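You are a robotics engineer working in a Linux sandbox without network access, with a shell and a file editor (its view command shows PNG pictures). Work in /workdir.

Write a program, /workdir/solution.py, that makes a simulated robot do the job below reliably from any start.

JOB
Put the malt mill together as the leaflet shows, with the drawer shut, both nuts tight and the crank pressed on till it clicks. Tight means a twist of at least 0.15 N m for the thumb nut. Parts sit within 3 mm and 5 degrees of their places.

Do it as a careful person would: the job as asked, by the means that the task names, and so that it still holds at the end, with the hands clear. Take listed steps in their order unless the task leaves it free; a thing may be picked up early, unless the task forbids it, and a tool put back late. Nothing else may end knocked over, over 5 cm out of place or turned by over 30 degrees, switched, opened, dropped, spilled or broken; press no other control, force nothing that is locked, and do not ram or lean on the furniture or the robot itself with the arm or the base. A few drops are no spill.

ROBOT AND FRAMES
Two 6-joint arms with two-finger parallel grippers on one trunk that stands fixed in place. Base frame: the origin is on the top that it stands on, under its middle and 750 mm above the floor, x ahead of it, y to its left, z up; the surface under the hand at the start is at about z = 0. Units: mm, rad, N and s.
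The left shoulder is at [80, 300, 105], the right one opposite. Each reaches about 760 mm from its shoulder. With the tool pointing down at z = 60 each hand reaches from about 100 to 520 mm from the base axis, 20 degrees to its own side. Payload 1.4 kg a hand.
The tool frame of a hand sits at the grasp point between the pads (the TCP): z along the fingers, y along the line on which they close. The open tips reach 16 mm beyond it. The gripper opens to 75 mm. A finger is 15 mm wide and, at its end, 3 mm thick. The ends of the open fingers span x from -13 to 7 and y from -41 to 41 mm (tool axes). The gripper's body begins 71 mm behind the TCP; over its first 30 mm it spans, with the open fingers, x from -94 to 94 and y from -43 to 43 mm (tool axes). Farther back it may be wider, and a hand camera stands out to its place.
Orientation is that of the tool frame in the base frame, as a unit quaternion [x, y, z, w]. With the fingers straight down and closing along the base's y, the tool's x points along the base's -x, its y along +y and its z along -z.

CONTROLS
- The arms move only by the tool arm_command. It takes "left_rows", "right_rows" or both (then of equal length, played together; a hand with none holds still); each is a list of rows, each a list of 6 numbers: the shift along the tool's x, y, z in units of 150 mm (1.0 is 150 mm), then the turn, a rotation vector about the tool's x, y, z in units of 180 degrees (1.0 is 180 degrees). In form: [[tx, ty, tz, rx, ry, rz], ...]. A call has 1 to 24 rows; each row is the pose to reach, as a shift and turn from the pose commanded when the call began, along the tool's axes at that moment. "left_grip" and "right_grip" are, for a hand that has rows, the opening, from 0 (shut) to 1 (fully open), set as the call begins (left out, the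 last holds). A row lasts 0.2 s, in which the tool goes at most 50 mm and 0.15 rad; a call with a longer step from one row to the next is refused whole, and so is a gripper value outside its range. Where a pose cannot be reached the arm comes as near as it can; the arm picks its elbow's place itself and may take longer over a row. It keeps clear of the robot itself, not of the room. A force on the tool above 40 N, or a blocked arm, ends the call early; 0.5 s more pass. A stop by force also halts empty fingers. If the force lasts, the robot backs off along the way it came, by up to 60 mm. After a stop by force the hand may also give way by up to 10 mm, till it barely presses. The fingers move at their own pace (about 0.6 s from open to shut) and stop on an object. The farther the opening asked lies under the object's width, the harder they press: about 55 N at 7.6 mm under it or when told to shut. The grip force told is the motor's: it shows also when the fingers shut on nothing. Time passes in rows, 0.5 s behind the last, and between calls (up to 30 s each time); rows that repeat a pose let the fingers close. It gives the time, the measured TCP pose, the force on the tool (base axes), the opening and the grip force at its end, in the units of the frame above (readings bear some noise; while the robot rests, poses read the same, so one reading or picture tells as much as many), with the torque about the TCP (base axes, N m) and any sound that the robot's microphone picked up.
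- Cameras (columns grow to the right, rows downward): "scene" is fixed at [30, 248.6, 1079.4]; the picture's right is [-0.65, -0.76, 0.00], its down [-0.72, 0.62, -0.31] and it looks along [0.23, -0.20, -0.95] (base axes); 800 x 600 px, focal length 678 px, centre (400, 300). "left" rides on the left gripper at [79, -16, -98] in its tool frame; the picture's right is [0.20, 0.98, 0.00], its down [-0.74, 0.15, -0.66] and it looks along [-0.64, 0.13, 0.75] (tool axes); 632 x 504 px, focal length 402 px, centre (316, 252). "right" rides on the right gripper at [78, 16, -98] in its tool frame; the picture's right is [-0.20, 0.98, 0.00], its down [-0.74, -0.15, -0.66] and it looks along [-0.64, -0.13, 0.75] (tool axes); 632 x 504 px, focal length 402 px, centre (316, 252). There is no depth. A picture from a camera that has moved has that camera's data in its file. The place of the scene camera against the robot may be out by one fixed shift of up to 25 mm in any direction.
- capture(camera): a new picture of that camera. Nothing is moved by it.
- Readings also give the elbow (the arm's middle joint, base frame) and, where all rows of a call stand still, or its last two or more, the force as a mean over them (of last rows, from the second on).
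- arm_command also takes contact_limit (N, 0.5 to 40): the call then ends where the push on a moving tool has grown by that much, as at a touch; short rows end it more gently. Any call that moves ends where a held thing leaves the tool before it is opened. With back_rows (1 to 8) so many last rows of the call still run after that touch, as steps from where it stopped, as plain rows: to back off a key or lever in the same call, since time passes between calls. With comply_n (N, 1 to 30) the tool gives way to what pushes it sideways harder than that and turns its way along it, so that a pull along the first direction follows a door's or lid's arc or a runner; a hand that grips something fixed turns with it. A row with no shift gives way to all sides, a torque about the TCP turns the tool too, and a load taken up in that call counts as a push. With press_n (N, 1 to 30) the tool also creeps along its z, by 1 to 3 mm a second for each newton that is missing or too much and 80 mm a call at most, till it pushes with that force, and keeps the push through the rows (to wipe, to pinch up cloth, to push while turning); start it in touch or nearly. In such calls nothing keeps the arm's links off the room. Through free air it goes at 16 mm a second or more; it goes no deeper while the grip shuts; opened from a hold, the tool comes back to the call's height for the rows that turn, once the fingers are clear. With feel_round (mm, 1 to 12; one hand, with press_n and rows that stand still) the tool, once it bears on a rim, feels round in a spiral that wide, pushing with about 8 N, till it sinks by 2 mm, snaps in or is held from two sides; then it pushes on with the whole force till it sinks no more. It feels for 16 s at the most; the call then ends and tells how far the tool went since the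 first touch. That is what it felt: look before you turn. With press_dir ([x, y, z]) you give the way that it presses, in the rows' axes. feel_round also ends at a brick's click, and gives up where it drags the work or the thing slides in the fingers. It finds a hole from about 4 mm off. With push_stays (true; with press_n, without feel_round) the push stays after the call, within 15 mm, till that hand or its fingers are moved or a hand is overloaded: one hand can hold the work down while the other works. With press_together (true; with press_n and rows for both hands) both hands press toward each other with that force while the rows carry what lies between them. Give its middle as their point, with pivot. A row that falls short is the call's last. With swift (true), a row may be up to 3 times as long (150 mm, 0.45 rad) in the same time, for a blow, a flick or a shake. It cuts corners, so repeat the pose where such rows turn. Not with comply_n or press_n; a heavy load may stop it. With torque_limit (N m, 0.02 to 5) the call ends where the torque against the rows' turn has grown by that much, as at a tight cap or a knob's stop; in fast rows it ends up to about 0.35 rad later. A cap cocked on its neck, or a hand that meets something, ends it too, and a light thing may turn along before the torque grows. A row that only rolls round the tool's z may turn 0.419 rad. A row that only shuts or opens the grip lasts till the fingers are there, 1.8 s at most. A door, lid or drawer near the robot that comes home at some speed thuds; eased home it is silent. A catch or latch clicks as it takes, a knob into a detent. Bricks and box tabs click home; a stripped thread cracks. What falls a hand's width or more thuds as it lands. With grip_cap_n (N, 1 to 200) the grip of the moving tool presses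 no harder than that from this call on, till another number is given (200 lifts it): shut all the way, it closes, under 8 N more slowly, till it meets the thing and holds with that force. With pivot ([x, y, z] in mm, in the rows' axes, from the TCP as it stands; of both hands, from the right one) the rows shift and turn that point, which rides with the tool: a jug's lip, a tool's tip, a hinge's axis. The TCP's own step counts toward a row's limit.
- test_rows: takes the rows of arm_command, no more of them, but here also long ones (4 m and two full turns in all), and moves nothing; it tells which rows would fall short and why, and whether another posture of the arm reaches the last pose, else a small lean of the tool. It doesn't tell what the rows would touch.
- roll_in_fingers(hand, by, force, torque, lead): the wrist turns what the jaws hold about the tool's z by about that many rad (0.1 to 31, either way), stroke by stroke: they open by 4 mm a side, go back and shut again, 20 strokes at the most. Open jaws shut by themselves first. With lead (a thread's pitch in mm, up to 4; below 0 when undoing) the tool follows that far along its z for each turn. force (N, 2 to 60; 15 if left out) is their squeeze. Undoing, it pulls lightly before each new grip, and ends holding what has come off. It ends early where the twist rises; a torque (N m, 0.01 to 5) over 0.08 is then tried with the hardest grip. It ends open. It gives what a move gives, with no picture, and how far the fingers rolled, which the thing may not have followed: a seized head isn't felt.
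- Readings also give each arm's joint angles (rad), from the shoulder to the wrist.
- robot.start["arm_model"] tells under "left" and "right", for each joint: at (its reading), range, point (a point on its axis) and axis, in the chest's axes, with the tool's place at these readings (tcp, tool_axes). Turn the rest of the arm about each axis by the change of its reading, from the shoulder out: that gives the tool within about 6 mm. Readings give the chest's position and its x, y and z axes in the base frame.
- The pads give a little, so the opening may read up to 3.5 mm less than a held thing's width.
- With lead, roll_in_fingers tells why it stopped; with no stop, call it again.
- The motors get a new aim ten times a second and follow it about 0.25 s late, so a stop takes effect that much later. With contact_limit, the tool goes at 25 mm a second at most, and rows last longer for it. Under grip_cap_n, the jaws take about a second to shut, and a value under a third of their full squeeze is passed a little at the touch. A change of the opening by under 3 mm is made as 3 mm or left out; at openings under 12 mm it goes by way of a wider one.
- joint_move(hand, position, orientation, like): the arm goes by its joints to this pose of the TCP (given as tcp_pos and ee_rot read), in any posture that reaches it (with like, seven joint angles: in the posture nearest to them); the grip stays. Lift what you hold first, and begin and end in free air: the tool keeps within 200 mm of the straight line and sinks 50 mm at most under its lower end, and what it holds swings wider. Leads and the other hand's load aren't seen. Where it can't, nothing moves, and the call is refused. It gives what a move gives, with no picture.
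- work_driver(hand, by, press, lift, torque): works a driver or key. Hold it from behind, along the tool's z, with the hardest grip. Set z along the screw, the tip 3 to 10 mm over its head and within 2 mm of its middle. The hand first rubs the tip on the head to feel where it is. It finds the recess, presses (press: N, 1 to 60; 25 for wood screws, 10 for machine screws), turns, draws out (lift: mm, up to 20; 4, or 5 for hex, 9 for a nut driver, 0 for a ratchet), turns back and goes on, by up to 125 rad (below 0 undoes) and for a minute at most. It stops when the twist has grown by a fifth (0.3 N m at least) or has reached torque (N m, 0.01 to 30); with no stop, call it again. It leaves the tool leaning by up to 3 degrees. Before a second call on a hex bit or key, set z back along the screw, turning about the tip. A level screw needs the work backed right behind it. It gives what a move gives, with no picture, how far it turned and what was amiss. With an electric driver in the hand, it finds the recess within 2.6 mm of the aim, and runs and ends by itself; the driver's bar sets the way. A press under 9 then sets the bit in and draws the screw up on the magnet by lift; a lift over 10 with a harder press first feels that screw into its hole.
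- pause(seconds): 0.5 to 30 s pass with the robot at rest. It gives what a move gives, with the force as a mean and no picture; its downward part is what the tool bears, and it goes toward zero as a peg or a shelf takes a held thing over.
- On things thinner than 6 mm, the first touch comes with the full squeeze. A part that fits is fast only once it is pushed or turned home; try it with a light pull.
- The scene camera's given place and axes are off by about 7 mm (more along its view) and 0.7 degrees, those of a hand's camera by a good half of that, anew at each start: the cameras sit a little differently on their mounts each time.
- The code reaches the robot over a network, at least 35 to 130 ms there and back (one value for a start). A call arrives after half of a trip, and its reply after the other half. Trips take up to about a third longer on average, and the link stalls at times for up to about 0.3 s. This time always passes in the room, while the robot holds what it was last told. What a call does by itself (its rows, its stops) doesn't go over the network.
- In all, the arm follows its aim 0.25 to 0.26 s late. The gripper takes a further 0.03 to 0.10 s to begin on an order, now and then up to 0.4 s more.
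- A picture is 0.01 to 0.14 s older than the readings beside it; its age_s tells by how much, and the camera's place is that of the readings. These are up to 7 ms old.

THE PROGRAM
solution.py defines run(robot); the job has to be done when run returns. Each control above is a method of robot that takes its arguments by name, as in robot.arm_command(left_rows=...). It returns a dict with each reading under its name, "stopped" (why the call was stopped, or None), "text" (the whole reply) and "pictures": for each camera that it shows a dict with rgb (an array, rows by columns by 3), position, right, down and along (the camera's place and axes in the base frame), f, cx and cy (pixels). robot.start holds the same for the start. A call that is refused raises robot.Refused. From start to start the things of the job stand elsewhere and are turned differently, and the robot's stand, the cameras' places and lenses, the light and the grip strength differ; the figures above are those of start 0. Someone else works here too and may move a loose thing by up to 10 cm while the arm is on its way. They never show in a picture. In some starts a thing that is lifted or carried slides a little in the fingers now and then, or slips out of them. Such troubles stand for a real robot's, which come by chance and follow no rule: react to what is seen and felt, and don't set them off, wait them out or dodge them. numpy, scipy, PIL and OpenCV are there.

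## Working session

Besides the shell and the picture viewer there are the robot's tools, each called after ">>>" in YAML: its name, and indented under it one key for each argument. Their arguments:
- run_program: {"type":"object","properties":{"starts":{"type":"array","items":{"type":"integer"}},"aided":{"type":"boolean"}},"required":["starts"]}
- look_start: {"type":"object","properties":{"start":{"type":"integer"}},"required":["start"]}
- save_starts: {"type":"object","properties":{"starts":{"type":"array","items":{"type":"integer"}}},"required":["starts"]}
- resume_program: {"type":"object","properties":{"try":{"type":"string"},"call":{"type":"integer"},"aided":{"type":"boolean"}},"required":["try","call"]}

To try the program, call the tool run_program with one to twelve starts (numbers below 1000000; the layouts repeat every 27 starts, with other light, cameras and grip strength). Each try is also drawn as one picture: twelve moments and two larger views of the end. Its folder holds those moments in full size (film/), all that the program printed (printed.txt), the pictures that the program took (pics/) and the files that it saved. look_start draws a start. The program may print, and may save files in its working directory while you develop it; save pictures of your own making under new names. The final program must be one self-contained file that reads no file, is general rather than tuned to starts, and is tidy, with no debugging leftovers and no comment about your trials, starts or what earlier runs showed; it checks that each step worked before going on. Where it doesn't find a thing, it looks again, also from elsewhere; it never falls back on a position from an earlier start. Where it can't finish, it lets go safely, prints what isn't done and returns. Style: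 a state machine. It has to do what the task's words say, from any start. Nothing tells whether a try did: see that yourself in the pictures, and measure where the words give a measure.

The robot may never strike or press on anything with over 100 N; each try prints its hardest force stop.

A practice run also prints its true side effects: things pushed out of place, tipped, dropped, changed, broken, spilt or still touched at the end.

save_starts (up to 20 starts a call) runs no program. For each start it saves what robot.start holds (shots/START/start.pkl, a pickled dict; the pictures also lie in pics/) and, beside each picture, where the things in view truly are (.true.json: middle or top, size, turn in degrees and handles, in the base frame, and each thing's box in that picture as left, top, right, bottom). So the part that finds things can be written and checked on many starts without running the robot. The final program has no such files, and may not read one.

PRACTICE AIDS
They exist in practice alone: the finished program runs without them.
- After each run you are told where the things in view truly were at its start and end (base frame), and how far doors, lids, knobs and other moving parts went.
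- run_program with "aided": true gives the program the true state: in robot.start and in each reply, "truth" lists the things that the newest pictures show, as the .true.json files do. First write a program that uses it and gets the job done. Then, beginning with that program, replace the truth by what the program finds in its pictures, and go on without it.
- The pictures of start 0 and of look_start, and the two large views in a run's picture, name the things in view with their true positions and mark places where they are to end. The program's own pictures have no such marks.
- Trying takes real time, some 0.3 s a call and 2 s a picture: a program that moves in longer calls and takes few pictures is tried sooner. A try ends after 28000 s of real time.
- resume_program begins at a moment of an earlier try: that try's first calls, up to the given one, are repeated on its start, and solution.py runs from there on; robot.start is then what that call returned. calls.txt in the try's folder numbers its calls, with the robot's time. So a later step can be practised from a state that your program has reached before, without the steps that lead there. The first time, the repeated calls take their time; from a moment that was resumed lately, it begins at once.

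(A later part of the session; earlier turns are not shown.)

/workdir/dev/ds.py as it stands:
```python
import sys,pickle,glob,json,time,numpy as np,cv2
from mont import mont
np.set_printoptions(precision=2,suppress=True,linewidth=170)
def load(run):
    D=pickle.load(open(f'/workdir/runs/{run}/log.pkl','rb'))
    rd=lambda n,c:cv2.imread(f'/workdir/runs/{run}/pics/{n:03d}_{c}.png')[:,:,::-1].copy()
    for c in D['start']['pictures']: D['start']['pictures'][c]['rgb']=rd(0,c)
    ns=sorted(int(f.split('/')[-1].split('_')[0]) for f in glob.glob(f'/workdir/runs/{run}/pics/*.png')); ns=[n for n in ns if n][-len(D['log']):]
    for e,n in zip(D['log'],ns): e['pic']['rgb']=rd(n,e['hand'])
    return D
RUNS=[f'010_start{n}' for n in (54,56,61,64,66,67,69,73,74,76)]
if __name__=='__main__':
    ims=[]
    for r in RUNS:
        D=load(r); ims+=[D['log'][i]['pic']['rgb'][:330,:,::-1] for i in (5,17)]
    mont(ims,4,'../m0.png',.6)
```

```bash
cd /workdir; cat src/50_motion.py src/70_grasps.py
```

```text
# --------------------------------------------------------------------------------------- motion

FAR = 40          # clearances beyond this are not worked out
FREE = 10         # the clearance kept in free air
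JOINT_SPARE = 0.03


class Hand:
    """One arm with its gripper and camera."""

    def __init__(self, world, name):
        self.world, self.name, self.side = world, name, SIDES[name]
        self.model = ArmModel(world.belief, self.side, np.zeros(6))
        self.take_readings(world.robot.start)
        self.told_mount = inv(self.told_pose) @ told_camera(world.robot.start["pictures"][name])
        self.camera = Thing(world.belief, name + " camera", None, self.model, self.told_mount, spread((2.7, 2.7, 5), 0.3 * DEG))
        self.lens = Lens(world.robot.start["pictures"][name])
        self.load, self.lag = None, np.zeros(3)

    @property
    def pose(self):
        return self.model.pose

    @property
    def other(self):
        return next(hand for hand in self.world.hands if hand is not self)

    def take_readings(self, reply):
        self.told_pose = links(self.side, np.delete(reply[self.name + "_joint angles"], 2))[-1]
        self.told_pose[:3, 3] = reply[self.name + "_tcp_pos"]
        self.model.set_joints(joints_for(self.side, self.told_pose))
        self.opening = reply[self.name + "_gripper_width"]
        self.force = np.array(reply.get(self.name + "_mean force", reply[self.name + "_contact_force"]))
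        self.torque = np.array(reply[self.name + "_ft_torque"])

    # ---- what is in the way

    def balls(self, q, opening=None):
        """Centres and radii of balls that cover the arm; those far from the fingertips have some to spare."""
        chain = self.model.links(q)
        hand = hand_balls(self.side, round(self.opening if opening is None else opening))
        arm = np.stack([apply(chain[link], np.array(point)) for link, point, _ in ARM_BALLS], -2)
        radii = np.r_[hand[:, 3] + np.clip(-0.06 * hand[:, 2], 0, 5), [radius + 5 for _, _, radius in ARM_BALLS]]
        return np.concatenate([apply(chain[-1], hand[:, :3]), arm], -2), radii

    def clearance(self, q, opening=None, ignore=(), extra=()):
        """The least gap between the arm, at each of the postures q, and anything else."""
        centres, radii = self.balls(q, opening)
        solids = self.world.obstacles(ignore=[*ignore, self.load]) + list(extra)
        room = least_gap(centres, radii, solids)
        outer, upper = slice(0, -len(ARM_BALLS)), slice(-len(ARM_BALLS), 5 - len(ARM_BALLS))
        big = radii > 8
        room = np.minimum(room, least_gap(centres[:, outer], radii[outer], [(FIXTURES, np.eye(4))]))
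        room = np.minimum(room, ball_gap(centres[:, outer][:, big[outer]], radii[outer][big[outer]], centres[:, upper], radii[upper]))
        if self.other not in ignore:
            theirs, their_radii = self.other.balls(self.other.model.q[None])
            mine, those = big | (np.arange(len(radii)) % 7 == 0), (their_radii > 8) | (np.arange(len(their_radii)) % 7 == 0)
            room = np.minimum(room, ball_gap(centres[:, mine], radii[mine], theirs[:, those], their_radii[those]) - 10)
        return room

    def load_clearance(self, q, ignore=()):
        if not self.load:
            return np.full(len(q), FAR)
        points = apply(self.model.tool(q) @ self.load.local, self.load.shape.skin)
        solids = self.world.obstacles(ignore=[*ignore, self.load]) + [(FIXTURES, np.eye(4))]
        theirs, their_radii = self.other.balls(self.other.model.q[None])
        room = ball_gap(points[:, ::9], 0, theirs[:, their_radii > 8], their_radii[their_radii > 8])
        return np.minimum(room, least_gap(points, np.zeros(points.shape[1]), solids))

    def room(self, q):
        return np.minimum(self.clearance(q), self.load_clearance(q))

    def route(self, goal):
        """Postures that lead to `goal` through free air: a straight way if there is one, else two random trees."""
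        start = self.model.q
        ends = np.array([start, goal])
        end_room = np.minimum(self.room(ends) - 0.5, FREE)

        def free(a, b):
            steps = np.linspace(a, b, int(np.abs(b - a) @ (45, 45, 35, 25, 20, 12)) + 2)
            need = np.minimum(FREE, (end_room + 40 * norm(steps[:, None] - ends)).min(1))
            return all((self.room(steps[k::3]) >= need[k::3]).all() for k in range(min(3, len(steps))))

        if free(start, goal):
            return [goal]
        trees = [[(start, None)], [(goal, None)]]
        for k in range(500):
            tree, other = trees[k % 2], trees[1 - k % 2]
            middle = start + (goal - start) * RANDOM.uniform() + (0, -0.25, -0.1, -0.1, 0, 0)
            aim = np.clip(middle + RANDOM.normal(size=6) * (0.15 + k / 500), JOINT_LOW + 0.1, JOINT_HIGH - 0.1)
            near = min(tree, key=lambda node: norm(node[0] - aim))
            aim = near[0] + (aim - near[0]) * min(1, RANDOM.uniform(0.15, 0.8) / norm(aim - near[0]))
            if not free(near[0], aim):
                continue
            tree.append((aim, near))
            meet = min(other, key=lambda node: norm(node[0] - aim))
            if free(aim, meet[0]):
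                halves = [[], []]
                for half, node in zip(halves, (tree[-1], meet) if k % 2 == 0 else (meet, tree[-1])):
                    while node:
                        half.append(node[0])
                        node = node[1]
                rest, way = halves[0][::-1] + halves[1], []
                while len(rest) > 1:
                    rest = rest[next((j for j in range(len(rest) - 1, 1, -1) if free(rest[0], rest[j])), 1):]
                    way.append(rest[0])
                return way
        raise Setback(f"the {self.name} arm finds no free way")

    # ---- moving

    def play(self, told_poses, opening=None, **options):
        """Sends poses, in the terms of the readings, as rows.  Returns whether they ran to their end."""
        for k in range(0, len(told_poses), 24):
            rows = log(inv(self.told_pose) @ np.array(told_poses[k:k + 24])) / np.repeat([150, PI], 3)
            options[self.name + "_rows"] = rows.tolist()
            if opening is not None:
                options[self.name + "_grip"] = float(np.clip(opening / FULL_OPENING, 0, 1))
            aim = told_poses[k:k + 24][-1][:3, 3]
            reply = self.world.hear(self.world.robot.arm_command(**options))
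            self.lag += aim - self.told_pose[:3, 3]
            if reply["stopped"]:
                return False
        return True

    def follow(self, postures, pace=1.0, **options):
        """Moves through the postures, easing in and out; at pace 1 the tool goes 35 mm a row."""
        dense = np.vstack([np.linspace(a, b, int(norm(b - a) * 100) + 2) for a, b in itertools.pairwise([self.model.q, *postures])])
        tools = links(self.side, dense)[-1]
        far, turn = gap(tools[:-1], tools[1:])
        gone = np.r_[0, np.cumsum(np.maximum(far / 35, turn / 0.11) / pace)]
        rows = int(gone[-1] * 1.15 + 1.7)
        shares = np.arange(1, rows + 1) / rows
        marks = gone[-1] * (shares - 0.14 * np.sin(2 * PI * shares) / (2 * PI))
        chosen = np.stack([np.interp(marks, gone, column) for column in dense.T], -1)
        return self.play(links(self.side, chosen)[-1], **options)

    def travel(self, goal, **options):
        """Goes through free air to the posture `goal`."""
        done = self.follow(self.route(goal), 0.75 if self.load else 1.0, **options)
        if done and np.abs(self.model.q - goal).max() > 3 * DEG:
            done = self.follow([goal], 0.5)
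        if not done or np.abs(self.model.q - goal).max() > 5 * DEG:
            raise Setback(f"the {self.name} arm was held up on its way")

    def line(self, target, speed=15, **options):
        """Takes the tool straight to the true pose `target`, at `speed` mm a row."""
        far, turn = gap(self.pose, target)
        postures = self.model.solve(between(self.pose, target, np.linspace(0, 1, int(far / 5 + turn / 0.03) + 2)[1:]))
        if joint_room(postures).min() < -0.01:
            raise Setback(f"the {self.name} arm cannot reach along its line")
        return self.follow(postures, speed / 35, **options)

    def settle(self, target, within=0.4, tries=4):
        """Corrects for the joints' lag till the tool rests at `target`."""
        for _ in range(tries):
            far, turn = gap(self.pose, target)
            if far + 40 * turn < within or not self.line(target):
                break

    def grip(self, opening, force=200):
        self.play([self.told_pose] * 2, opening, grip_cap_n=force)

    # ---- looking

    def snap(self):
        picture = self.world.robot.capture(camera=self.name)["pictures"][self.name]
        q = joints_for(self.side, told_camera(picture) @ inv(self.told_mount))
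        self.model.set_joints(q)
        return View(self, picture["rgb"], q, self.opening)

    def viewpoints(self, targets, distances, flattest, count):
        """Up to `count` free postures from which the camera looks at one of the targets."""
        n = 25 * count
        down = np.arccos(RANDOM.uniform(np.cos(flattest), 1, n))
        sight = apply(about(Z, RANDOM.uniform(0, 2 * PI, n)) @ about(Y, down), -Z)
        across = unit(np.cross(sight, RANDOM.normal(size=(n, 3))))
        eye = RANDOM.choice(targets, n) - sight * RANDOM.uniform(*distances, (n, 1))
        cameras = from_axes(across, np.cross(sight, across), sight, eye) @ about(X, RANDOM.uniform(-20, -8, n) * DEG)
        q = self.model.solve(cameras @ inv(self.camera.local))
        q = q[joint_room(q) > 0.08][:count]
        return q[self.room(q) > FREE + 8] if len(q) else q

    def shows(self, q, points, solids):
        """For each posture and point, whether the camera would see the point."""
        cameras = self.model.tool(q) @ self.camera.local
        free = self.lens.free_of([(gripper(round(self.opening)), inv(self.camera.local))])
        shown = self.lens.read(free, self.lens.pixels(apply(inv(cameras), points)))
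        for row, eye in zip(shown, cameras[:, :3, 3]):
            for shape, T in solids:
                near = np.nonzero(row & (norm(np.cross(unit(points - eye), apply(T, shape.middle) - eye)) < shape.radius))[0]
                if len(near):
                    row[near] = ~shape.hides(apply(inv(T), eye), apply(inv(T), points[near]))
        return shown


def least_gap(centres, radii, solids):
    """For each row of balls, the least gap to the table and to the solids, given as (shape, pose)."""
    room = np.minimum((centres[..., 2] - radii).min(-1), FAR)
    low, high = centres.min(1) - radii.max(), centres.max(1) + radii.max()
    for shape, T in solids:
        corners = apply(T, shape.corners)
        rows = np.nonzero(((low < corners.max(0) + FAR) & (high > corners.min(0) - FAR)).all(1))[0]
        local = apply(inv(T), centres[rows])
        beyond = np.maximum(shape.low - local, local - shape.high).max(-1) - radii
        row, ball = np.nonzero(beyond < room[rows, None])
        if len(row):
            np.minimum.at(room, rows[row], shape.heights(local[row, ball]).min(1) - radii[ball])
    return room


def ball_gap(centres, radii, others, other_radii):
    square = (centres ** 2).sum(-1)[..., None] + (others ** 2).sum(-1)[:, None] - 2 * centres @ np.swapaxes(others, 1, 2)
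    return (np.sqrt(np.maximum(square, 0)) - np.reshape(radii, (-1, 1)) - other_radii).min((1, 2))


# --------------------------------------------------------------------------------------- grasps

def back(distance):
    """A step backward along the tool's fingers."""
    return pose(np.multiply.outer(distance, -Z))


class Pinch:
    """One way to take a shape: at any of the points, closing along any of the axes on `width` mm.

    The fingers open by `spare` mm a side to come and by 2 mm a side to go.
    """

    def __init__(self, shape, points, axes, width, force, cost=0.0, spare=8, depths=(3, 8)):
        self.shape, self.points, self.axes, self.depths = shape, points, axes, depths
        self.width, self.force, self.cost = width, force, cost
        self.wide, self.loose = width + 2 * spare, max(width + 4, 12)

    def tools(self):
        """The tool's poses in the shape's axes at which only the pads touch it."""
        tools = []
        for point, axis, sign in itertools.product(self.points, self.axes, (1, -1)):
            first = unit(np.cross(axis, Y if abs(axis[2]) > 0.9 else Z))
            turned = from_axes(np.cross(sign * axis, first), sign * axis, first, point) @ about(Y, np.arange(0, 360, 7.5) * DEG)
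            tools += [turned @ pose((1, 0, -depth)) for depth in self.depths]
        tools = np.concatenate(tools)
        for opening, distance, need in ((self.width + 1.5, 0, 0.2), (self.loose, 12, 1), (self.wide, 0, 2), (self.wide, 25, 2)):
            for side in SIDES.values():
                balls = hand_balls(side, round(opening))
                centres = apply(tools @ back(distance), balls[:, :3])
                tools = tools[least_gap(centres + 1000 * Z, balls[:, 3], [(self.shape, pose(1000 * Z))]) > need]
        return tools


PINCHES = {
    FRAME: [Pinch(FRAME, [(x, y, 120) for x in (-STUD_X, STUD_X) for y in (-33, 0, 33)], [X], 21.7, 200, depths=[3])],
    DRAWER: [Pinch(DRAWER, [(x, -54.2, 44) for x in (-15, 0, 15)], [Y], 7.9, 200, depths=[3]),
             Pinch(DRAWER, [(x, y, 41) for x in (-67.7, 67.7) for y in (-35, -20)], [X], 4.8, 200, 0.3, depths=[3])],
    **{shape: [Pinch(shape, [(x, 0, 0)], apply(about(X, np.arange(-2, 3) * PI / 12), Y), 31.8, 200, abs(x) / 30, spare=6, depths=(7, 11))
               for x in (-14, 0, 14)]
       for shape in (SHORT_ROLLER, DRIVE_ROLLER)},
    CAP: [Pinch(CAP, [(0, y, 6) for y in (-12, 12)], [X], 22, 200, depths=(7, 10)),
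          Pinch(CAP, [(0, y, 6) for y in (-30, 30)], [X], 22, 200, 0.5, depths=(7, 10)),
          Pinch(CAP, [(0, y, 6) for y in (-34, 34)], [Z], 12.1, 200, 1.0, spare=6, depths=(6, 10)),
          Pinch(CAP, [(0, 0, -11)], [Y], 43, 200, 1.0, spare=6, depths=(9, 12))],
    NUT: [Pinch(NUT, [(0, 0, 2.4)], apply(about(Z, np.arange(12) * PI / 12), X), 21, 200, depths=(8, 11))],
    CRANK: [Pinch(CRANK, [(16.3, 0, -24)], [X], 6.6, 200, spare=5, depths=(7, 10)),
            Pinch(CRANK, [(16.3, 0, -40)], [X], 6.6, 200, 0.5, spare=5, depths=(7, 10)),
            Pinch(CRANK, [(42, 0, -73.2)], [Z], 22, 200, 1.5)],
    HOPPER: [Pinch(HOPPER, [(x, y, 134) for x in (-58.3, 58.3) for y in (-15, 0, 15)], [X], 3.3, 200, depths=[7]),
             Pinch(HOPPER, [(x, y, 134) for x in (-15, 0, 15) for y in (-58.3, 58.3)], [Y], 3.3, 200, depths=[7])],
    LID: [Pinch(LID, [(0, 0, 28.5)], apply(about(Z, np.arange(12) * PI / 12), X), 22.8, 200, depths=(5, 9))],
}


class Seat:
    """Where a thing may be let go: poses on `base` (None for the table) with their costs, and the shift that it comes in by."""

    def __init__(self, base, poses, way, costs=0):
        self.base, self.poses, self.way = base, np.reshape(poses, (-1, 4, 4)), np.array(way, float)
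        self.costs = np.broadcast_to(costs, len(self.poses))

    def path(self, targets, shares):
        """The thing's poses at these shares of the way out from each target."""
        poses = pose(np.multiply.outer(shares, self.way)) @ targets[..., None, :, :]
        return self.base.pose @ poses if self.base else poses


Move = collections.namedtuple("Move", "cost hand pinch grasp target")
APPROACH, LIFT, RETREAT = 50, 35, 25


def strain(hand, tools):
    """A cost for each row of tool poses, from their lean and the joints' room, and the postures."""
    q = hand.model.solve(tools)
    room = joint_room(q).min(-1)
    lean = np.arccos(np.clip(-tools[..., 0, 2, 2], -1, 1))
    return np.where(room > JOINT_SPARE, 0.6 * lean ** 2 + 0.06 / np.maximum(room, JOINT_SPARE), np.inf), q


def crowding(hand, q, opening, ignore, need=1.2):
    """A cost for each row of postures, from how near the hand comes to other things."""
    room = hand.clearance(q.reshape(-1, 6), opening, [*ignore, hand.other]).reshape(q.shape[:-1]).min(-1)
    return np.where(room > need, 2 / np.clip(room, need, 8), np.inf)


def pick_costs(hand, thing, start, pinch):
    tools = start @ pinch.tools
    costs, q = strain(hand, np.stack([tools, tools @ back(15), tools @ back(APPROACH), pose(LIFT * Z) @ tools], 1))
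    rows = np.isfinite(costs)
    if rows.any():
        costs[rows] += crowding(hand, q[rows, :3], pinch.wide, [thing])
    return costs + pinch.cost


def best_placing(hand, thing, pinch, grasps, costs, seat):
    """The cheapest Move that ends at the seat with one of the grasps, which cost `costs` to begin with."""
    tools = seat.path(seat.poses, [0, 0.25, 0.6, 1]) @ grasps[:, None, None]
    more, q = strain(hand, np.concatenate([tools, tools[:, :, :1] @ back(RETREAT)], 2))
    total = costs[:, None] + more + seat.costs
    order = np.argsort(total, axis=None)[:min(np.isfinite(total).sum(), 1600)]
    best = Move(np.inf, hand, pinch, None, None)
    for k in range(0, len(order), 80):
        g, t = np.unravel_index(order[k:k + 80], total.shape)
        if total[g[0], t[0]] + 0.5 > best.cost:
            break
        sums = total[g, t] + crowding(hand, q[g, t], pinch.loose, [thing], 0.8)
        i = sums.argmin()
        if sums[i] < best.cost:
            best = Move(sums[i], hand, pinch, grasps[g[i]], seat.poses[t[i]])
    return best


def plan(hands, thing, start, seat):
    """The cheapest way to take the thing from `start` to the seat in one grasp; its cost is inf if there is none."""
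    moves = [Move(np.inf, None, None, None, None)]
    for hand, pinch in itertools.product(hands, PINCHES[thing.shape]):
        costs = pick_costs(hand, thing, start, pinch)
        rows = np.isfinite(costs)
        if rows.any():
            moves.append(best_placing(hand, thing, pinch, pinch.tools[rows], costs[rows], seat))
    return min(moves, key=lambda move: move.cost)
```

```bash
cd /workdir; cat src/60_world.py src/80_skills.py
```

```text
# ---------------------------------------------------------------------------------------- world

UNEXPLORED = Shape([box((100, 700), (-650, 650), (0, 70), PAPER), box((160, 700), (-220, 220), (0, 160), PAPER),
                    box((250, 700), (-420, 420), (0, 160), PAPER),
                    hull([(x, y, z) for x, z in ((440, 0), (570, 275), (800, 275), (800, 0)) for y in (-420, 420)], PAPER)], step=100)
TABLE_SPOTS = np.array([(x, y, 20) for x in range(140, 541, 40) for y in range(-600, 601, 40)], float)
TABLE_LOW, TABLE_HIGH = (100, -600), (560, 600)
FLATNESS = np.diag([0, 0, 1 / 0.3, 1 / (0.05 * DEG), 1 / (0.05 * DEG), 0]) ** 2
GOOD_FIT, SURE_FIT = 0.3, 0.45
TRACE = None
SURPRISE = 40     # a match farther than this from the belief (chi squared) is taken for a false one
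NUDGED = spread(4, 5 * DEG)
MODEL_DOUBT = spread(0.25, 0.15 * DEG)


class World:
    """The robot and all it knows of the things on the table."""

    def __init__(self, robot):
        self.robot, self.belief = robot, Belief()
        self.hands = [Hand(self, name) for name in SIDES]
        self.things = []
        self.frame, self.leaflet = self.add("frame", FRAME), self.add("leaflet", LEAFLET)
        self.drawer, self.lid, self.hopper = self.add("drawer", DRAWER), self.add("lid", LID), self.add("hopper", HOPPER)
        self.boards = [self.add("roller board", ROLLER_BOARD), self.add("hopper board", HOPPER_BOARD)]
        self.rollers = [self.add("drive roller", DRIVE_ROLLER), self.add("short roller", SHORT_ROLLER)]
        self.crank = self.add("crank", CRANK)
        self.caps = [self.add(f"cap {k}", CAP) for k in (1, 2)]
        self.nuts = [self.add(f"nut {k}", NUT) for k in (1, 2)]
        self.standing = [self.frame, *self.boards]
        self.explored = False

    def add(self, name, shape):
        self.things.append(Thing(self.belief, name, shape))
        return self.things[-1]

    def hear(self, reply):
        for hand in self.hands:
            hand.take_readings(reply)
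        return reply

    def solids(self, but=None):
        return [(thing.shape, thing.pose) for thing in self.things if thing.known and thing is not but]

    def obstacles(self, ignore=()):
        known = [(thing.shape, thing.pose) for thing in self.things if thing.known and thing not in ignore]
        return known if self.explored else known + [(UNEXPLORED, np.eye(4))]

    def match(self, views, shape, guess, J, solids, shift=0):
        """Fits a shape near the guess, whose doubt is that of J @ the belief's errors."""
        cov = shape.moves @ (self.belief.cov(J) + MODEL_DOUBT + shift) @ shape.moves
        to_middle = adjoint(pose(-apply(guess, shape.middle)) @ guess)
        loose = to_middle @ cov @ to_middle.T
        slack = np.sqrt(np.diag(loose) @ np.repeat([1, shape.radius ** 2 / 3], 3))
        starts = [guess] if slack < 2.5 else search(shape, guess[None], loose, views, 0.4 * slack, keep=1 + int(slack > 10))
        fit = max((Fit(shape, start, guess, cov, views, solids, MODEL_DOUBT) for start in starts), key=lambda fit: fit.quality)
        fit.slack, fit.off = slack, log(inv(guess) @ fit.pose)
        if fit.amount:
            off = log(inv(guess) @ fit.pose)
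            if off @ np.linalg.solve(cov + np.linalg.inv(fit.information + np.linalg.inv(spread(100, 1))), off) > SURPRISE:
                fit.quality = 0
        return fit

    def take_in(self, fit, guess, J):
        self.belief.learn(J, fit.information, fit.pull + fit.information @ log(inv(guess) @ fit.pose))

    def measure(self, view, thing, least=GOOD_FIT, shift=None):
        """Matches the thing to the view, where it is believed to be or else within `shift` (a covariance) of that.

        A good match goes into the belief.
        """
        view.hand.model.set_joints(view.q)
        view.place()
        J = thing.seen_from(view.hand.camera)[1]
        solids = self.solids(but=thing) + view.intruders
        fit = self.match([view], thing.shape, thing.pose, J, solids)
        if shift is not None and fit.quality < SURE_FIT:
            wider = self.match([view], thing.shape, thing.pose, J, solids, shift)
            if wider.quality > max(fit.quality + 0.08, least) and wider.amount > 12:
                thing.doubt(shift)
                fit = wider
        fit.good = fit.quality > least and fit.amount > 12
        if fit.good:
            self.take_in(fit, thing.pose, J)
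            view.place()
        if TRACE: TRACE(view, thing, fit)
        return fit

    def look(self, hand, *things, shift=None):
        """Takes a picture and measures the things in it; returns those that were made out."""
        view = hand.snap()
        view.intruders = [(gripper(round(hand.other.opening)), hand.other.pose)]
        self.last_view = view
        return [thing for thing in things if self.measure(view, thing, shift=shift).good]

    def candidates(self, thing, views, low, high, loose=None):
        """The best fits of a thing that lies loose between the table's points `low` and `high`."""
        shape, step, solids = thing.shape, 3 + 0.16 * thing.shape.radius, self.solids(but=thing)
        places = np.array(list(itertools.product(*(np.arange(a, b + step, step) for a, b in zip(low, high)), [0 if thing in self.standing else 7])))
        for view in views:
            view.overlook([(other, T) for other, T in solids if other.materials[0] != BOARD])
        seeds = []
        for up in shape.ups:
            rests = shape.resting(up, 1.3 * step)
            hearts = places + apply(rests[0], shape.pieces[0].mean(0))
            hints = sum(view.colour_scores(shape.materials[0], hearts, step / 2) for view in views)
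            chosen = np.argsort(-hints)[:min(2000, 20000 // len(rests) // len(shape.ups))]
            seeds.append((pose(places[chosen, None]) @ rests).reshape(-1, 4, 4))
        if loose is None:
            lift, tip = (2, 0.01) if thing in self.standing else (8, min(0.2, 14 / shape.radius))
            loose = spread((step, step, lift), (tip, tip, step / shape.radius))

        def best_fits(starts):
            fits = [rough_fit(shape, T, views, solids) for T in starts if not sunk(shape, T, solids)]
            return sorted(fits, key=lambda fit: -fit.merit)

        fits = best_fits(search(shape, np.concatenate(seeds), loose, views, 0.55 * step, keep=5))
        if fits and shape.spin is None:
            middle = apply(fits[0].pose, shape.middle)
            turned = pose(middle) @ QUARTER_TURNS[1:] @ pose(-middle) @ fits[0].pose
            fits += best_fits([search(shape, T[None], loose / 4, views, 0.2 * step)[0] for T in turned])
        return sorted(fits, key=lambda fit: -fit.merit)

    def adopt(self, thing, fit):
        """Takes the fit as the thing's pose, which is then only as sure as the camera that saw it best."""
        view = fit.views[0]
        view.hand.model.set_joints(view.q)
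        thing.put(inv(view.camera) @ fit.pose, spread(1.5, 1.5 / thing.shape.radius), view.hand.camera)
        before = self.belief.P
        for _ in range(3 if thing in self.standing else 0):
            self.belief.P = before.copy()
            flat = levelled(pose((0, 0, -thing.pose[2, 3])) @ thing.pose)
            self.belief.learn(thing.jacobian(), FLATNESS, FLATNESS @ log(inv(thing.pose) @ flat))
        thing.attach(None)

    def find(self, thing, views, low=TABLE_LOW, high=TABLE_HIGH):
        thing.put(None, 0)
        fits = self.candidates(thing, views, low, high); thing.merits = [round(f.merit, 2) for f in fits[:3]]
        if fits and fits[0].merit > (0.25 if thing.shape.radius < 100 else 0.12):
            self.adopt(thing, fits[0])
        return thing.known

    def find_rollers(self, views):
        """The short roller's model fits both; the drive roller is the one on which the long shaft fits best."""
        drive, short = self.rollers
        drive.put(None, 0)
        drive.shape = SHORT_ROLLER
        found = self.find(short, views) and self.find(drive, views)
        drive.shape = DRIVE_ROLLER
        if not found:
            for roller in self.rollers:
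                roller.put(None, 0)
            return
        others = [(shape, T) for shape, T in self.solids() if shape.spin is not X]
        plain = [rough_fit(SHORT_ROLLER, roller.pose, views, others) for roller in self.rollers]
        long = [(rough_fit(DRIVE_ROLLER, plain[k].pose @ turn, views, others), k) for k in (0, 1) for turn in HALF_TURN]
        fit, k = max(long, key=lambda option: option[0].quality / max(plain[option[1]].quality, 0.1))
        self.adopt(drive, fit)
        self.adopt(short, plain[1 - k])

    def share_seen(self, view, thing):
        return view.unhidden(apply(thing.pose, thing.shape.spots[::8]), view.blockers([])).mean()

    def calibrate(self, views, things, rounds):
        """Measures the things in all views, the clearest matches first; each round is (least share in sight, least quality)."""
        done = []
        for share, least in rounds:
            for view, thing in itertools.product(views, things):
                if thing.known and (view, thing) not in done and self.share_seen(view, thing) > share:
                    if self.measure(view, thing, least).good:
                        done.append((view, thing))
        for view in views:
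            view.place()
        return done

    def first_sight(self, views):
        """Finds the frame while the arms are still far from calibrated, in whichever single view shows it best."""
        middle = TABLE_SPOTS[np.abs(TABLE_SPOTS[:, 1]) < 250] + 80 * Z
        best = sorted(views, key=lambda view: -np.maximum(view.colour_scores(GREEN, middle, 6), 0).sum())[:4]
        fits = [fit for view in best for fit in self.candidates(self.frame, [view], (200, -260), (500, 260), spread(20, (0.06, 0.06, 0.15)))]
        fit = max(fits, key=lambda fit: fit.merit * min(fit.amount, 200), default=None)
        if fit and fit.quality > 0.35:
            self.adopt(self.frame, fit)
        return self.frame.known

    def face_frame(self, views):
        """The frame looks much the same from behind; this settles which side is its front."""
        front, back = (rough_fit(FRAME, T, views, self.solids(but=self.frame)) for T in self.frame.pose @ HALF_TURN)
        if back.quality > front.quality:
            self.frame.relabel(HALF_TURN[1])
        return abs(back.quality - front.quality)

    def learn_mount(self, views):
        """The open fingers, the same in all of a camera's pictures, show how it sits."""
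        hand = views[0].hand
        J = -adjoint(hand.camera.local) @ np.eye(len(self.belief.P))[hand.camera.at]
        fit = self.match([View(hand, view.rgb, hand.model.q, None) for view in views], OPEN_FINGERS, hand.pose, J, [])
        if fit.quality > GOOD_FIT / 2:
            self.take_in(fit, hand.pose, J)
        return fit

    def rise(self, hand):
        """Lifts the fingertips straight up from where they start, leaning the tool only as far as the reach asks."""
        start = hand.pose
        lean = unit(np.cross(start[:3, 3] - LINK_ENDS[0] * (1, hand.side, 1), Z))
        postures = []
        for height in np.linspace(start[2, 3], 230, 8)[1:]:
            tools = pose(np.r_[start[:2, 3], height], np.multiply.outer(np.arange(0, 60) * DEG, lean)) @ pose(-start[:3, 3]) @ start
            q = hand.model.solve(tools)
            postures.append(q[np.argmax(joint_room(q) > 0.08)])
        hand.follow(postures, 0.6)

    def tour(self, hand, spots, count, earlier=(), distances=(250, 480)):
        """Takes `count` pictures that, with the earlier ones, show the spots several times, from near and from above."""
        def worth_of(cameras):
            sight = spots - cameras[..., None, :3, 3]
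            return np.clip(-400 * sight[..., 2] / norm(sight) ** 2, 0, 1) ** 2

        wanted, stops = np.ones(len(spots)), []
        for view in earlier:
            wanted *= 1 - 0.7 * worth_of(view.camera) * view.unhidden(spots, view.blockers(self.solids()))
        q = hand.viewpoints(RANDOM.choice(spots, 200, p=wanted / wanted.sum()), distances, 50 * DEG, 500)
        worth = worth_of(hand.model.tool(q) @ hand.camera.local) * hand.shows(q, spots, self.solids())
        for _ in range(count if len(q) else 0):
            best = np.argmax(worth @ wanted)
            stops.append(q[best])
            wanted *= 1 - 0.7 * worth[best]
            worth *= np.minimum(norm(q - q[best]), 1)[:, None]
        views = []
        while stops:
            hand.travel(stops.pop(np.argmin(norm(np.array(stops) - hand.model.q))))
            views.append(hand.snap())
        return views

    def observe(self, hand, things, spot, avoid, away_from=()):
        """Brings the free hand's camera to where it sees the spot best, across the given lines of sight, and measures the things.

        `avoid` are postures that the other arm is about to take.
        """
        q = hand.viewpoints([spot], (150, 300), 75 * DEG, 600)
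        theirs, radii = hand.other.balls(np.array(avoid))
        theirs, radii = theirs[:, radii > 8].reshape(1, -1, 3), np.tile(radii[radii > 8], len(avoid))
        mine, my_radii = hand.balls(q)
        q = q[ball_gap(mine[:, ::3], my_radii[::3], theirs, radii) > 35]
        if not len(q):
            return []
        solids = self.solids() + [(gripper(round(hand.other.opening)), hand.other.pose)]
        sight = spot - (hand.model.tool(q) @ hand.camera.local)[:, :3, 3]
        worth = np.min([norm(np.cross(unit(sight), line)) for line in away_from] + [np.ones(len(q))], 0) / norm(sight)
        for thing in things:
            points = apply(thing.pose, thing.shape.spots + 1.5 * thing.shape.spot_faces)
            worth *= np.sqrt(hand.shows(q, points[np.argsort(norm(points - spot))[:120:3]], solids).mean(1))
        worth *= np.exp(-0.1 * norm(q - hand.model.q))
        hand.travel(q[worth.argmax()])
        return self.look(hand, *things, shift=NUDGED)

    def park(self, hand):
        hand.travel(np.array([-0.25, -0.45, 1.45, 1.25, PI / 2, 0]))


def sunk(shape, T, solids):
    """Whether a shape at T would be deep in the table or in one of the solids."""
    points = apply(T, shape.spots[::4] - shape.spot_faces[::4])
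    inside = np.any([other.heights(apply(inv(at), points)).min(1) < 0 for other, at in solids], 0)
    return np.mean(inside | (points[:, 2] < -4)) > 0.35


def rough_fit(shape, T, views, solids):
    return Fit(shape, T, T, spread(3, 3 / shape.radius), views, solids, spread(1.2, 0.3 * DEG))


# --------------------------------------------------------------------------------------- skills

class Worker(World):
    """The world, and the skills that change it."""

    def survey(self):
        for hand in self.hands:
            self.rise(hand)
        for hand in self.hands:
            self.park(hand)
        self.views = views = []
        for hand in self.hands:
            own = self.tour(hand, TABLE_SPOTS[TABLE_SPOTS[:, 1] * hand.side > -130], 11)
            self.park(hand)
            self.learn_mount(own[::2])
            views += own
        for view in views:
            view.place()
            view.overlook([])
        if not self.first_sight(views):
            raise Setback("the frame is not found")
        self.calibrate(views, [self.frame], ((0.6, 0.45), (0.45, 0.4), (0.3, 0.4), (0.25, 0.35)))
        self.face_frame(views)
        self.find(self.leaflet, views, (520, -250), (720, 250))
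        large = [self.drawer, self.lid, self.hopper]
        for thing in large:
            self.find(thing, views)
        for board, side in zip(self.boards, (-1, 1)):
            self.find(board, views, (200, 275 * side - 175), (450, 275 * side + 175))
        self.calibrate(views, large + self.boards, ((0.3, 0.35), (0.15, 0.3)))
        self.find_rollers(views)
        for thing in (self.crank, *self.caps, *self.nuts):
            self.find(thing, views)
        self.explored = True

    def pick(self, move, thing):
        hand, pinch = move.hand, move.pinch
        hand.travel(hand.model.solve(thing.pose @ move.grasp @ back(APPROACH)), opening=pinch.wide)
        for distance in (15, 0):
            if not self.look(hand, thing, shift=NUDGED):
                raise Setback(f"the {thing.name} is not where it was")
            hand.line(thing.pose @ move.grasp @ back(distance), 10)
        hand.settle(thing.pose @ move.grasp, 0.8, 2)
        hand.grip(0, pinch.force)
        print('   gripped', thing.name, hand.opening, pinch.width)
        if not pinch.width - 4.5 < hand.opening < pinch.width + 2:
            hand.grip(pinch.wide)
            hand.line(hand.pose @ back(APPROACH))
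            raise Setback(f"the fingers missed the {thing.name}")
        to_thing = adjoint(inv(inv(hand.pose) @ thing.pose))
        thing.attach(hand.model, to_thing @ spread((0.4, 1.5, 0.4), np.array([2.5, 1.5, 2.5]) * DEG) @ to_thing.T)
        hand.load, hand.pinch = thing, pinch

    def lift(self, hand):
        hand.line(pose(LIFT * Z) @ hand.pose, 8)
        return self.look(hand, hand.load, shift=NUDGED)

    def guide(self, hand, goal, step=4.0, give=3.0):
        """Takes the load straight to the pose `goal` in short steps, making up for the lag after each.

        Returns how far short of it the load has come up against something.
        """
        goal = goal @ inv(hand.load.local)
        way = unit(goal[:3, 3] - hand.pose[:3, 3])
        hand.lag[:] = 0
        for _ in range(60):
            left = (goal[:3, 3] - hand.pose[:3, 3]) @ way
            if TRACE: print('      left %.1f' % left, 'off', hand.pose[:3, 3] - goal[:3, 3] + left * way, '%.1f' % (gap(goal, hand.pose)[1] / DEG), 'lag', hand.lag, 'F', hand.force.round())
            if left < 0.4 or hand.lag @ way > give:
                break
            if not hand.line(pose(-way * max(left - step, 0)) @ goal):
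                break
        return (goal[:3, 3] - hand.pose[:3, 3]) @ way

    def hover(self, move, seat):
        """Brings the load to the outer end of the seat's way, and lines it up by what both cameras see."""
        hand, thing = move.hand, move.hand.load

        def tool(share, more=0):
            return pose(more * Z) @ seat.path(move.target, [share])[0] @ inv(thing.local)

        hand.travel(hand.model.solve(tool(1.25)))
        self.look(hand, seat.base, thing, shift=NUDGED)
        hand.line(tool(1), 5)
        spot = apply(seat.path(move.target, [1])[0], np.zeros(3))
        sight = unit(spot - hand.camera.pose[:3, 3])
        self.observe(hand.other, [seat.base, thing], spot, hand.model.solve(np.array([tool(0), tool(1.25)])), [sight])
        self.look(hand, seat.base, thing, shift=NUDGED)
        hand.settle(tool(1))

    def release(self, hand, onto, noise):
        thing = hand.load
        thing.attach(onto, noise)
        hand.load = None
        hand.grip(hand.pinch.loose)
        hand.line(hand.pose @ back(RETREAT), 8)
```

```bash
cd /workdir; cat src/dev_hooks.py src/dev_a.py src/dev_b.py src/dev_survey.py; cat dev/vs.py; cat dev/pl.py; cat dev/lay.py; cat dev/t4.py
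```

```text
# ======================================================================= development only
import os, pickle, sys, time, glob
np.set_printoptions(precision=1, suppress=True, linewidth=190)
class Spy:
    """Counts calls, keeps truth and a light log."""
    def __init__(s, robot):
        s.robot, s.start, s.Refused, s.calls, s.log, s.last, s.now = robot, robot.start, robot.Refused, 0, [], robot.start, []
        s.note(robot.start)
    def note(s, r):
        if r.get('truth'): s.now = r['truth']
    def __getattr__(s, name):
        if name.startswith('__') or name in ('robot', 'now'): raise AttributeError(name)
        def call(**kw):
            r = getattr(s.robot, name)(**kw); s.calls += 1; s.note(r)
            if name not in ('test_rows', 'capture'):
                s.last = r
                extra = {a: b for a, b in r.items() if a not in s.start and not any(w in a for w in ('joints allow', 'mean force', 'stops so far', 'stopped in', 'truth'))}
                if r['stopped'] or extra: print('  !', s.calls, str(r['stopped'])[:150], str(extra)[:260])
            return r
        return call
def dev_names(w):
    return {**{id(t): ('thing', i) for i, t in enumerate(w.things)}, **{id(h.model): ('model', i) for i, h in enumerate(w.hands)}}
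class DevPickler(pickle.Pickler):
    def persistent_id(s, o):
        if isinstance(o, Spy): return 'spy'
        if isinstance(o, type) and globals().get(o.__name__) is o and o.__module__ == World.__module__: return 'class:' + o.__name__
        if isinstance(o, Shape): return 'shape:' + next((k for k, v in globals().items() if v is o), '')
        if isinstance(o, Pinch): return next('pinch:%d:%d' % (i, j) for i, l in enumerate(PINCHES.values()) for j, p in enumerate(l) if p is o)
        if isinstance(o, (View, Fit)): return 'none'
def dev_load(path, spy):
    class U(pickle.Unpickler):
        def persistent_load(s, k):
            a = k.split(':')
            if a[0] == 'pinch': return list(PINCHES.values())[int(a[1])][int(a[2])]
            return spy if k == 'spy' else None if k == 'none' else globals().get(a[1])
    calls, w = U(open(path, 'rb')).load(); spy.calls = calls
    w.views = []
    return w
def checkpoint(w, label):
    r = w.hear(w.robot.pause(seconds=0.5))
    DevPickler(open('ck_%d_%.2f.pkl' % (w.robot.calls, r['t']), 'wb')).dump((w.robot.calls, w))
    print('== CK', label, 'call', w.robot.calls, 't %.0f real %.0f' % (r['t'], time.time() - T0))
def dev_world(robot, kind):
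    spy = Spy(robot)
    if robot.start['t'] < 1: return kind(spy), False
    found = []
    for f in glob.glob('/workdir/runs/*/ck_*.pkl'):
        if abs(float(f.split('_')[-1][:-4]) - robot.start['t']) < 0.06:
            w = dev_load(f, spy); found.append((sum(norm(h.told_pose[:3, 3] - robot.start[h.name + '_tcp_pos']) for h in w.hands), -os.path.getmtime(f), f))
    f = min(found)[2]; w = dev_load(f, spy); w.hear(robot.start); print('resumed', f, round(min(found)[0], 1)); return w, True
T0 = time.time()
def dev_draw(view, solids, name, scale=2):
    im = cv2.resize(np.ascontiguousarray(view.rgb[:, :, ::-1]), None, fx=scale, fy=scale, interpolation=cv2.INTER_CUBIC)
    for k, (sh, T) in enumerate(solids):
        I = sh.seen_edges(apply(inv(T), view.camera[:3, 3])); I = I[view.unhidden(apply(T, sh.edges[I]), view.blockers(solids[:k] + solids[k + 1:] + view.intruders))]
        for p in (view.lens.pixels(apply(inv(view.camera) @ T, sh.edges[I])) + .5) * scale: cv2.circle(im, (int(p[0]), int(p[1])), 1, (0, 0, 255), -1)
    cv2.imwrite(name, im)
def dev_trace(view, thing, fit):
    w = view.hand.world
    if not w.explored: return
    print('    see', w.robot.calls, view.hand.name[0], thing.name, 'q %.2f a %d slack %.1f' % (fit.quality, fit.amount, fit.slack), fit.off * np.repeat([1, 57.3], 3), '' if fit.good else 'BAD')
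    dev_draw(view, w.solids(), 'v%03d.jpg' % w.robot.calls)
    pickle.dump(dict(rgb=view.rgb, camera=view.camera, tool=view.tool, f=view.lens.f, opening=view.opening, things={t.name: t.pose for t in w.things if t.known}), open('v%03d.pkl' % w.robot.calls, 'wb'))
TRACE = dev_trace
def run(robot):
    w, resumed = dev_world(robot, Worker)
    w.rollers[0].put(pose((0, -SLOT_Y, AXLE_Z)), spread(.5, .005), w.frame)
    f = w.frame; up = lambda d: pose(np.multiply.outer(d, Z)); r = np.array([0, 6, 11, 15, 18, 21])
    spins = (HALF_TURN[:, None] @ about(X, np.arange(-2, 3) * PI / 12)).reshape(-1, 4, 4)
    for t, seat, end in [(w.rollers[1], Seat(f, pose((0, SLOT_Y, AXLE_Z)) @ up(r)[:, None] @ spins, (0, 0, 36), np.repeat(r, 10) / 10), pose((0, SLOT_Y, AXLE_Z))),
                         *[(c, Seat(f, pose((x, 0, CHEEK_TOP)) @ HALF_TURN, (0, 0, 26)), pose((x, 0, CHEEK_TOP))) for c, x in zip(w.caps, (-STUD_X, STUD_X))]]:
        if t.shape.spin is X: t.relabel(about(X, np.arctan2(-t.pose[2, 1], t.pose[2, 2])))
        m = plan(w.hands, t, t.pose, seat); print(t.name, m.cost, m.hand.name, log(m.grasp), m.target[:3, 3])
        w.park(m.hand.other)
        w.pick(m, t); w.lift(m.hand)
        w.hover(m, seat); checkpoint(w, 'hover')
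        print('short by', w.guide(m.hand, f.pose @ m.target))
        w.release(m.hand, f, spread(1, .02)); t.local[2, 3] = end[2, 3]; w.look(m.hand, f, t, shift=NUDGED); print(log(inv(end) @ t.local) * np.repeat([1, 57.3], 3))
        checkpoint(w, t.name)
def run(robot):
    w, resumed = dev_world(robot, Worker); h = w.hands[1]
    h.line(pose(40 * Z) @ h.pose @ back(30), 8)
    out = []; rng = np.random.default_rng(1); q0 = h.model.q.copy()
    for k in range(100):
        q = h.model.q.copy()
        dq = rng.normal(size=6) * DEG * np.array([.3, .3, .4, .6, .6, .8]) * (0.4 if k % 3 else 1.5) - 0.1 * (q - q0)
        if k < 50: qs = q + np.outer(np.arange(1, 9) / 8, dq)
        else: qs = q + np.outer([.3, .7] + [1] * 9, dq) + np.outer([0, 0, 1, -.85, .7, -.55, .42, -.3, .2, -.1, 0], np.array([.2, .25, .3, .5, .5, .7]) * DEG)
        h.play(links(h.side, qs)[-1])
        out.append((q, dq, h.model.q.copy(), h.force, h.torque))
    pickle.dump(out, open('steps.pkl', 'wb'))
def run(robot):
    spy = Spy(robot); w = World(spy); t = time.time()
    for h in w.hands: w.rise(h)
    for h in w.hands: w.park(h)
    for h in w.hands: w.tour(h, TABLE_SPOTS[TABLE_SPOTS[:, 1] * h.side > -130], 12); w.park(h)
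    pickle.dump(dict(log=spy.log, start={k: (v if k != 'pictures' else {c: {a: b for a, b in p.items() if a != 'rgb'} for c, p in v.items()}) for k, v in robot.start.items()}), open('log.pkl', 'wb'))
    print('real', round(time.time() - t))
import sys,cv2,numpy as np
sys.path.insert(0,'/workdir/dev')
from mont import mont
import glob
run=glob.glob('/workdir/runs/%03d_start%s'%(int(sys.argv[1].split('_')[0]),(sys.argv[1].split('_')+['*'])[1]))[0]; cols=int(sys.argv[2]); sc=float(sys.argv[3]); ims=[]
for a in sys.argv[4:]:
    n,*c=a.split(','); im=cv2.imread(f'{run}/v{int(n):03d}.jpg')
    if c: x,y,s=map(int,c); im=cv2.resize(im[max(0,y-s):y+s,max(0,x-s):x+s],(800,800),interpolation=cv2.INTER_CUBIC)
    else: im=im[:800]
    cv2.putText(im,n,(5,35),0,1.2,(0,255,255),2); ims.append(im)
mont(ims,cols,'/workdir/m0.png',sc)
from lay import *
from fake import Fake
from solution import *
def world(i):
    w=World(Fake(i)); w.explored=True
    for t in layout(i):
        th=[u for u in w.things if u.shape is SH[t['name']] and not u.known]
        if not th: continue
        T=tpose(t)
        if th[0].shape in (CAP,NUT) and t['tilt']>60:
            T=pose(t['centre'])@about(Z,t['yaw']*DEG)@about(Y,-t['tilt']*DEG)@pose(-th[0].shape.middle)
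        th[0].put(T,spread(.3,.003))
    for h in w.hands: h.model.set_joints(np.array([-0.25,-0.45,1.45,1.25,PI/2,0]))
    return w
def seats(w):
    f=w.frame; up=lambda d:pose(np.multiply.outer(d,Z)); sp=about(Z,np.arange(24)*PI/12)
    d=np.array([35,50,65]); r=np.array([1,6,11,15])
    return [(w.drawer,Seat(f,pose(np.c_[0*d,-9.7-d,7.9+0*d]),(0,-70,0),d/60),pose((0,-9.7,7.4))),
     (w.rollers[0],Seat(f,pose((0,-SLOT_Y,AXLE_Z))@up(r),(0,0,36),r/10),pose((0,-SLOT_Y,AXLE_Z))),
     (w.rollers[1],Seat(f,pose((0,SLOT_Y,AXLE_Z))@up(r)[:,None]@HALF_TURN,(0,0,26),np.repeat(r,2)/10),pose((0,SLOT_Y,AXLE_Z))),
     *[(c,Seat(f,pose((x,0,CHEEK_TOP))@up(np.array([.5,5,9]))[:,None]@HALF_TURN,(0,0,27),np.repeat([0,.5,1],2)),pose((x,0,CHEEK_TOP))) for c,x in zip(w.caps,(-STUD_X,STUD_X))],
     *[(c,Seat(f,pose((x,0,160))@sp,(0,0,10)),pose((x,0,152.2))) for c,x in zip(w.nuts,(-STUD_X,STUD_X))],
     (w.crank,Seat(f,pose((92.3,-SLOT_Y,AXLE_Z))@about(X,np.arange(24)*PI/12),(20,0,0)),pose((92.3,-SLOT_Y,AXLE_Z))),
     (w.hopper,Seat(f,pose((0,0,LEDGE_Z+1))@HALF_TURN,(0,0,80)),pose((0,0,LEDGE_Z))),
     (w.lid,Seat(f,pose((0,0,230))@QUARTER_TURNS,(0,0,15)),pose((0,0,229.1)))]
if __name__=='__main__':
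  for i in map(int,sys.argv[1:]):
   for x,yaw in ((270,-90),(220,90),(200,0),(200,180)):
    w=world(i); t0=time.time()
    if not all(t.known for t in w.boards): continue
    yc=(w.boards[0].pose[1,3]+120+w.boards[1].pose[1,3]-150)/2; w.frame.put(pose((x,yc,0),(0,0,yaw*DEG)),0); out=''
    for t,seat,end in seats(w):
        if t.known:
            m=plan(w.hands,t,t.pose,seat); ln=lambda T:np.degrees(np.arccos(np.clip(-T[2,2],-1,1)))
            out+=' %s '%(t.name[:2])+('%s%.1f(%d,%d)'%(m.hand.name[0],m.cost,ln(t.pose@m.grasp),ln(w.frame.pose@m.target@m.grasp)) if m.hand and m.cost<99 else 'XXXXX')
        t.put(end,0,w.frame)
    print(i,x,'%4d'%yc,'%4d'%yaw,out,'%.0fs'%(time.time()-t0))
from tru import *
def layout(i):
    seen={}
    for k in (i,i+27):
        if k>=40: continue
        for c in ('scene','left','right'):
            for t in json.load(open(f'/workdir/shots/{k}/pics/000_{c}.true.json'))['things']:
                if t['name'] in SH and not any(u['name']==t['name'] and np.linalg.norm(np.subtract(u['centre'],t['centre']))<15 for u in seen.values()): seen[len(seen)]=t
    return list(seen.values())
def topmap(solids,label='',sc=.26):
    im=np.full((int(760*sc),int(1200*sc),3),235,np.uint8); P=lambda p:np.c_[(600-p[:,1])*sc,(700-p[:,0])*sc].astype(np.int32)
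    col={0:(60,140,40),1:(90,190,240),2:(0,170,200),3:(40,70,140),4:(140,140,140),5:(170,190,200),6:(255,255,255),7:(40,40,40)}
    pcs=[(apply(T,p),m) for sh,T in solids+[(S.FIXTURES,np.eye(4))] for p,m in zip(sh.pieces,sh.materials)]
    for p,m in sorted(pcs,key=lambda a:a[0][:,2].max()): cv2.fillConvexPoly(im,cv2.convexHull(P(p)),col[m])
    for sh,T in solids:
        if sh is S.FRAME: a=P(apply(T,np.array([[0,0,0],[0,-90,0.]]))); cv2.arrowedLine(im,tuple(a[0]),tuple(a[1]),(0,0,255),1)
    cv2.putText(im,label,(2,12),0,.45,(0,0,0)); im[:,0]=im[0]=0; return im
if __name__=='__main__':
    mont([topmap([(SH[t['name']],tpose(t)) for t in layout(i)],str(i)) for i in range(27)],5,'../m0.png',1)
import sys,pickle,numpy as np,cv2,glob
sys.path.insert(0,'/workdir')
from solution import *
from mont import mont
np.set_printoptions(precision=2,suppress=True,linewidth=170)
o=pickle.load(open(sorted(glob.glob('/workdir/runs/*/steps.pkl'))[-1],'rb')); q,dq,q1=[np.array([r[k] for r in o]) for k in range(3)]
T0,G,T1=[links(-1,a)[-1] for a in (q,q+dq,q1)]
want=log(inv(T0)@G)*np.repeat([1,57.3],3); got=log(inv(T0)@T1)*np.repeat([1,57.3],3)
for s in (slice(1,50),slice(51,100)): print('step err',(got-want)[s].std(0),np.degrees(q1-q-dq)[s].std(0))
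lag=np.degrees(q[0]+np.cumsum(dq,0)-q1); mv=np.degrees(q1-q); ims=[]
for j in range(6):
    im=np.full((300,400,3),255,np.uint8); cv2.line(im,(200,0),(200,400),(200,200,200)); cv2.line(im,(0,150),(400,150),(200,200,200))
    for k in range(len(q)): cv2.circle(im,(int(200+mv[k,j]*150),int(150-(lag[k,j]-lag[:,j].mean())*250)),3,(255,0,0) if k<50 else (0,0,255),-1)
    ims.append(im)
mont(ims,3,'/workdir/m0.png',1)
```

```bash
cd /workdir/dev; python3 lay.py; cat tru.py fake.py | head -60
```

```text
from ds import *
sys.path.insert(0,'/workdir')
import solution as S
from solution import pose,about,X,Y,Z,DEG,PI,inv,apply,log,spread,gap
SH={'malt mill frame':S.FRAME,'short roller':S.SHORT_ROLLER,'drive roller':S.DRIVE_ROLLER,'bearing cap':S.CAP,'thumb nut':S.NUT,'mill crank':S.CRANK,'grist drawer':S.DRAWER,'mill hopper':S.HOPPER,'hopper lid':S.LID,'roller board':S.ROLLER_BOARD,'hopper board':S.HOPPER_BOARD,'malt mill leaflet':S.LEAFLET}
def truths(D):
    out=[]
    for tr in [D['start'].get('truth') or []]+[e['truth'] or [] for e in D['log']]:
        for t in tr:
            if t['name'] in SH and not any(o['name']==t['name'] and np.linalg.norm(np.subtract(o['centre'],t['centre']))<8 for o in out): out.append(t)
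    return out
def tpose(t):
    sh=SH[t['name']]; R=about(Z,t['yaw']*DEG)
    if 'roller' in t['name'] and 'board' not in t['name']: R=about(Z,PI/2)@R
    if 'crank' in t['name']: R=about(Z,-PI/2)@R@about(X,PI/2)
    return pose(t['centre'])@R@pose(-sh.middle)
class R0:
    def __init__(s,D): s.start=D['start']
def views(w,D):
    V=[]
    for e in D['log']:
        h=[h for h in w.hands if h.name==e['hand']][0]
        V.append(S.View(h,e['pic']['rgb'],S.joints_for(h.side,S.told_camera(e['pic'])@inv(h.told_mount)),e['r'][h.name+'_gripper_width']))
    return V
def overlay(v,solids,scale=1,col=(0,0,255),im=None):
    im=cv2.resize(np.ascontiguousarray(v.rgb[:,:,::-1]),None,fx=scale,fy=scale,interpolation=cv2.INTER_CUBIC) if im is None else im
    for k,(sh,T) in enumerate(solids):
        I=sh.seen_edges(apply(inv(T),v.camera[:3,3])); I=I[v.unhidden(apply(T,sh.edges[I]),v.blockers(solids[:k]+solids[k+1:]))]
        for p in (v.lens.pixels(apply(inv(v.camera)@T,sh.edges[I]))+.5)*scale: cv2.circle(im,(int(p[0]),int(p[1])),int(scale>=2),col,-1)
    return im
if __name__=='__main__':
  for r in RUNS:
    D=load(r); w=S.World(R0(D)); t0=time.time()
    for t in truths(D):
        if 'cap' in t['name'] or 'nut' in t['name'] or 'lid' in t['name']:
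            if t['tilt']>3: continue
        w.things.append(S.Thing(w.belief,t['name'],SH[t['name']],None,tpose(t),spread(.6,.5*DEG) if 'leaf' not in t['name'] else spread(5,2*DEG)))
    w.things.sort(key=lambda t:-t.shape.radius*(3 if 'frame' in t.name else 0 if 'leaf' in t.name else 1))
    V=views(w,D); Q={}; done=set()
    for h in w.hands: f=w.learn_mount([v for v in V if v.hand is h][::2]); print('  mount',round(f.quality,2),log(inv(h.told_mount)@h.camera.local)*np.repeat([1,57.3],3),end='')
    print()
    for rnd,least in enumerate((.5,.45,.4,.4,.3)):
      for i,v in enumerate(V):
        v.hand.model.set_joints(v.q); v.place()
        for t in w.things:
            if (i,t) in done or 'leaf' in t.name or (rnd<3 and 'frame' not in t.name): continue
            if v.unhidden(apply(t.pose,t.shape.spots[::8]),v.blockers([])).mean()<(.6,.45,.3,.25,.1)[rnd]: continue
            f=w.measure(v,t,least); Q[i,t]=f
            if f.quality>least: done.add((i,t))
    print(r,round(time.time()-t0),np.array([np.median([f.quality for (i,u),f in Q.items() if u is t and f.amount>12]) for t in w.things if 'leaf' not in t.name]))
    for h in w.hands: print('   ',np.degrees(h.model.errors[:10]),h.model.errors[10:13],np.degrees(h.model.errors[13:15]),log(inv(h.told_mount)@h.camera.local)*np.repeat([1,57.3],3))
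    cams=[]
    for v in V: v.hand.model.set_joints(v.q); v.place(); cams.append((v.camera,v.tool))
    pickle.dump(dict(cams=cams,things=[(t.name,t.pose) for t in w.things]),open(f'/workdir/runs/{r}/cal.pkl','wb'))
    if r==RUNS[0]: mont([overlay(V[i],w.solids())[:400] for i in (2,5,7,14,17,20)],3,'../m0.png',.8)
import sys,pickle,numpy as np
sys.path.insert(0,'/workdir')
import solution as S
class Fake:
    Refused=RuntimeError
```

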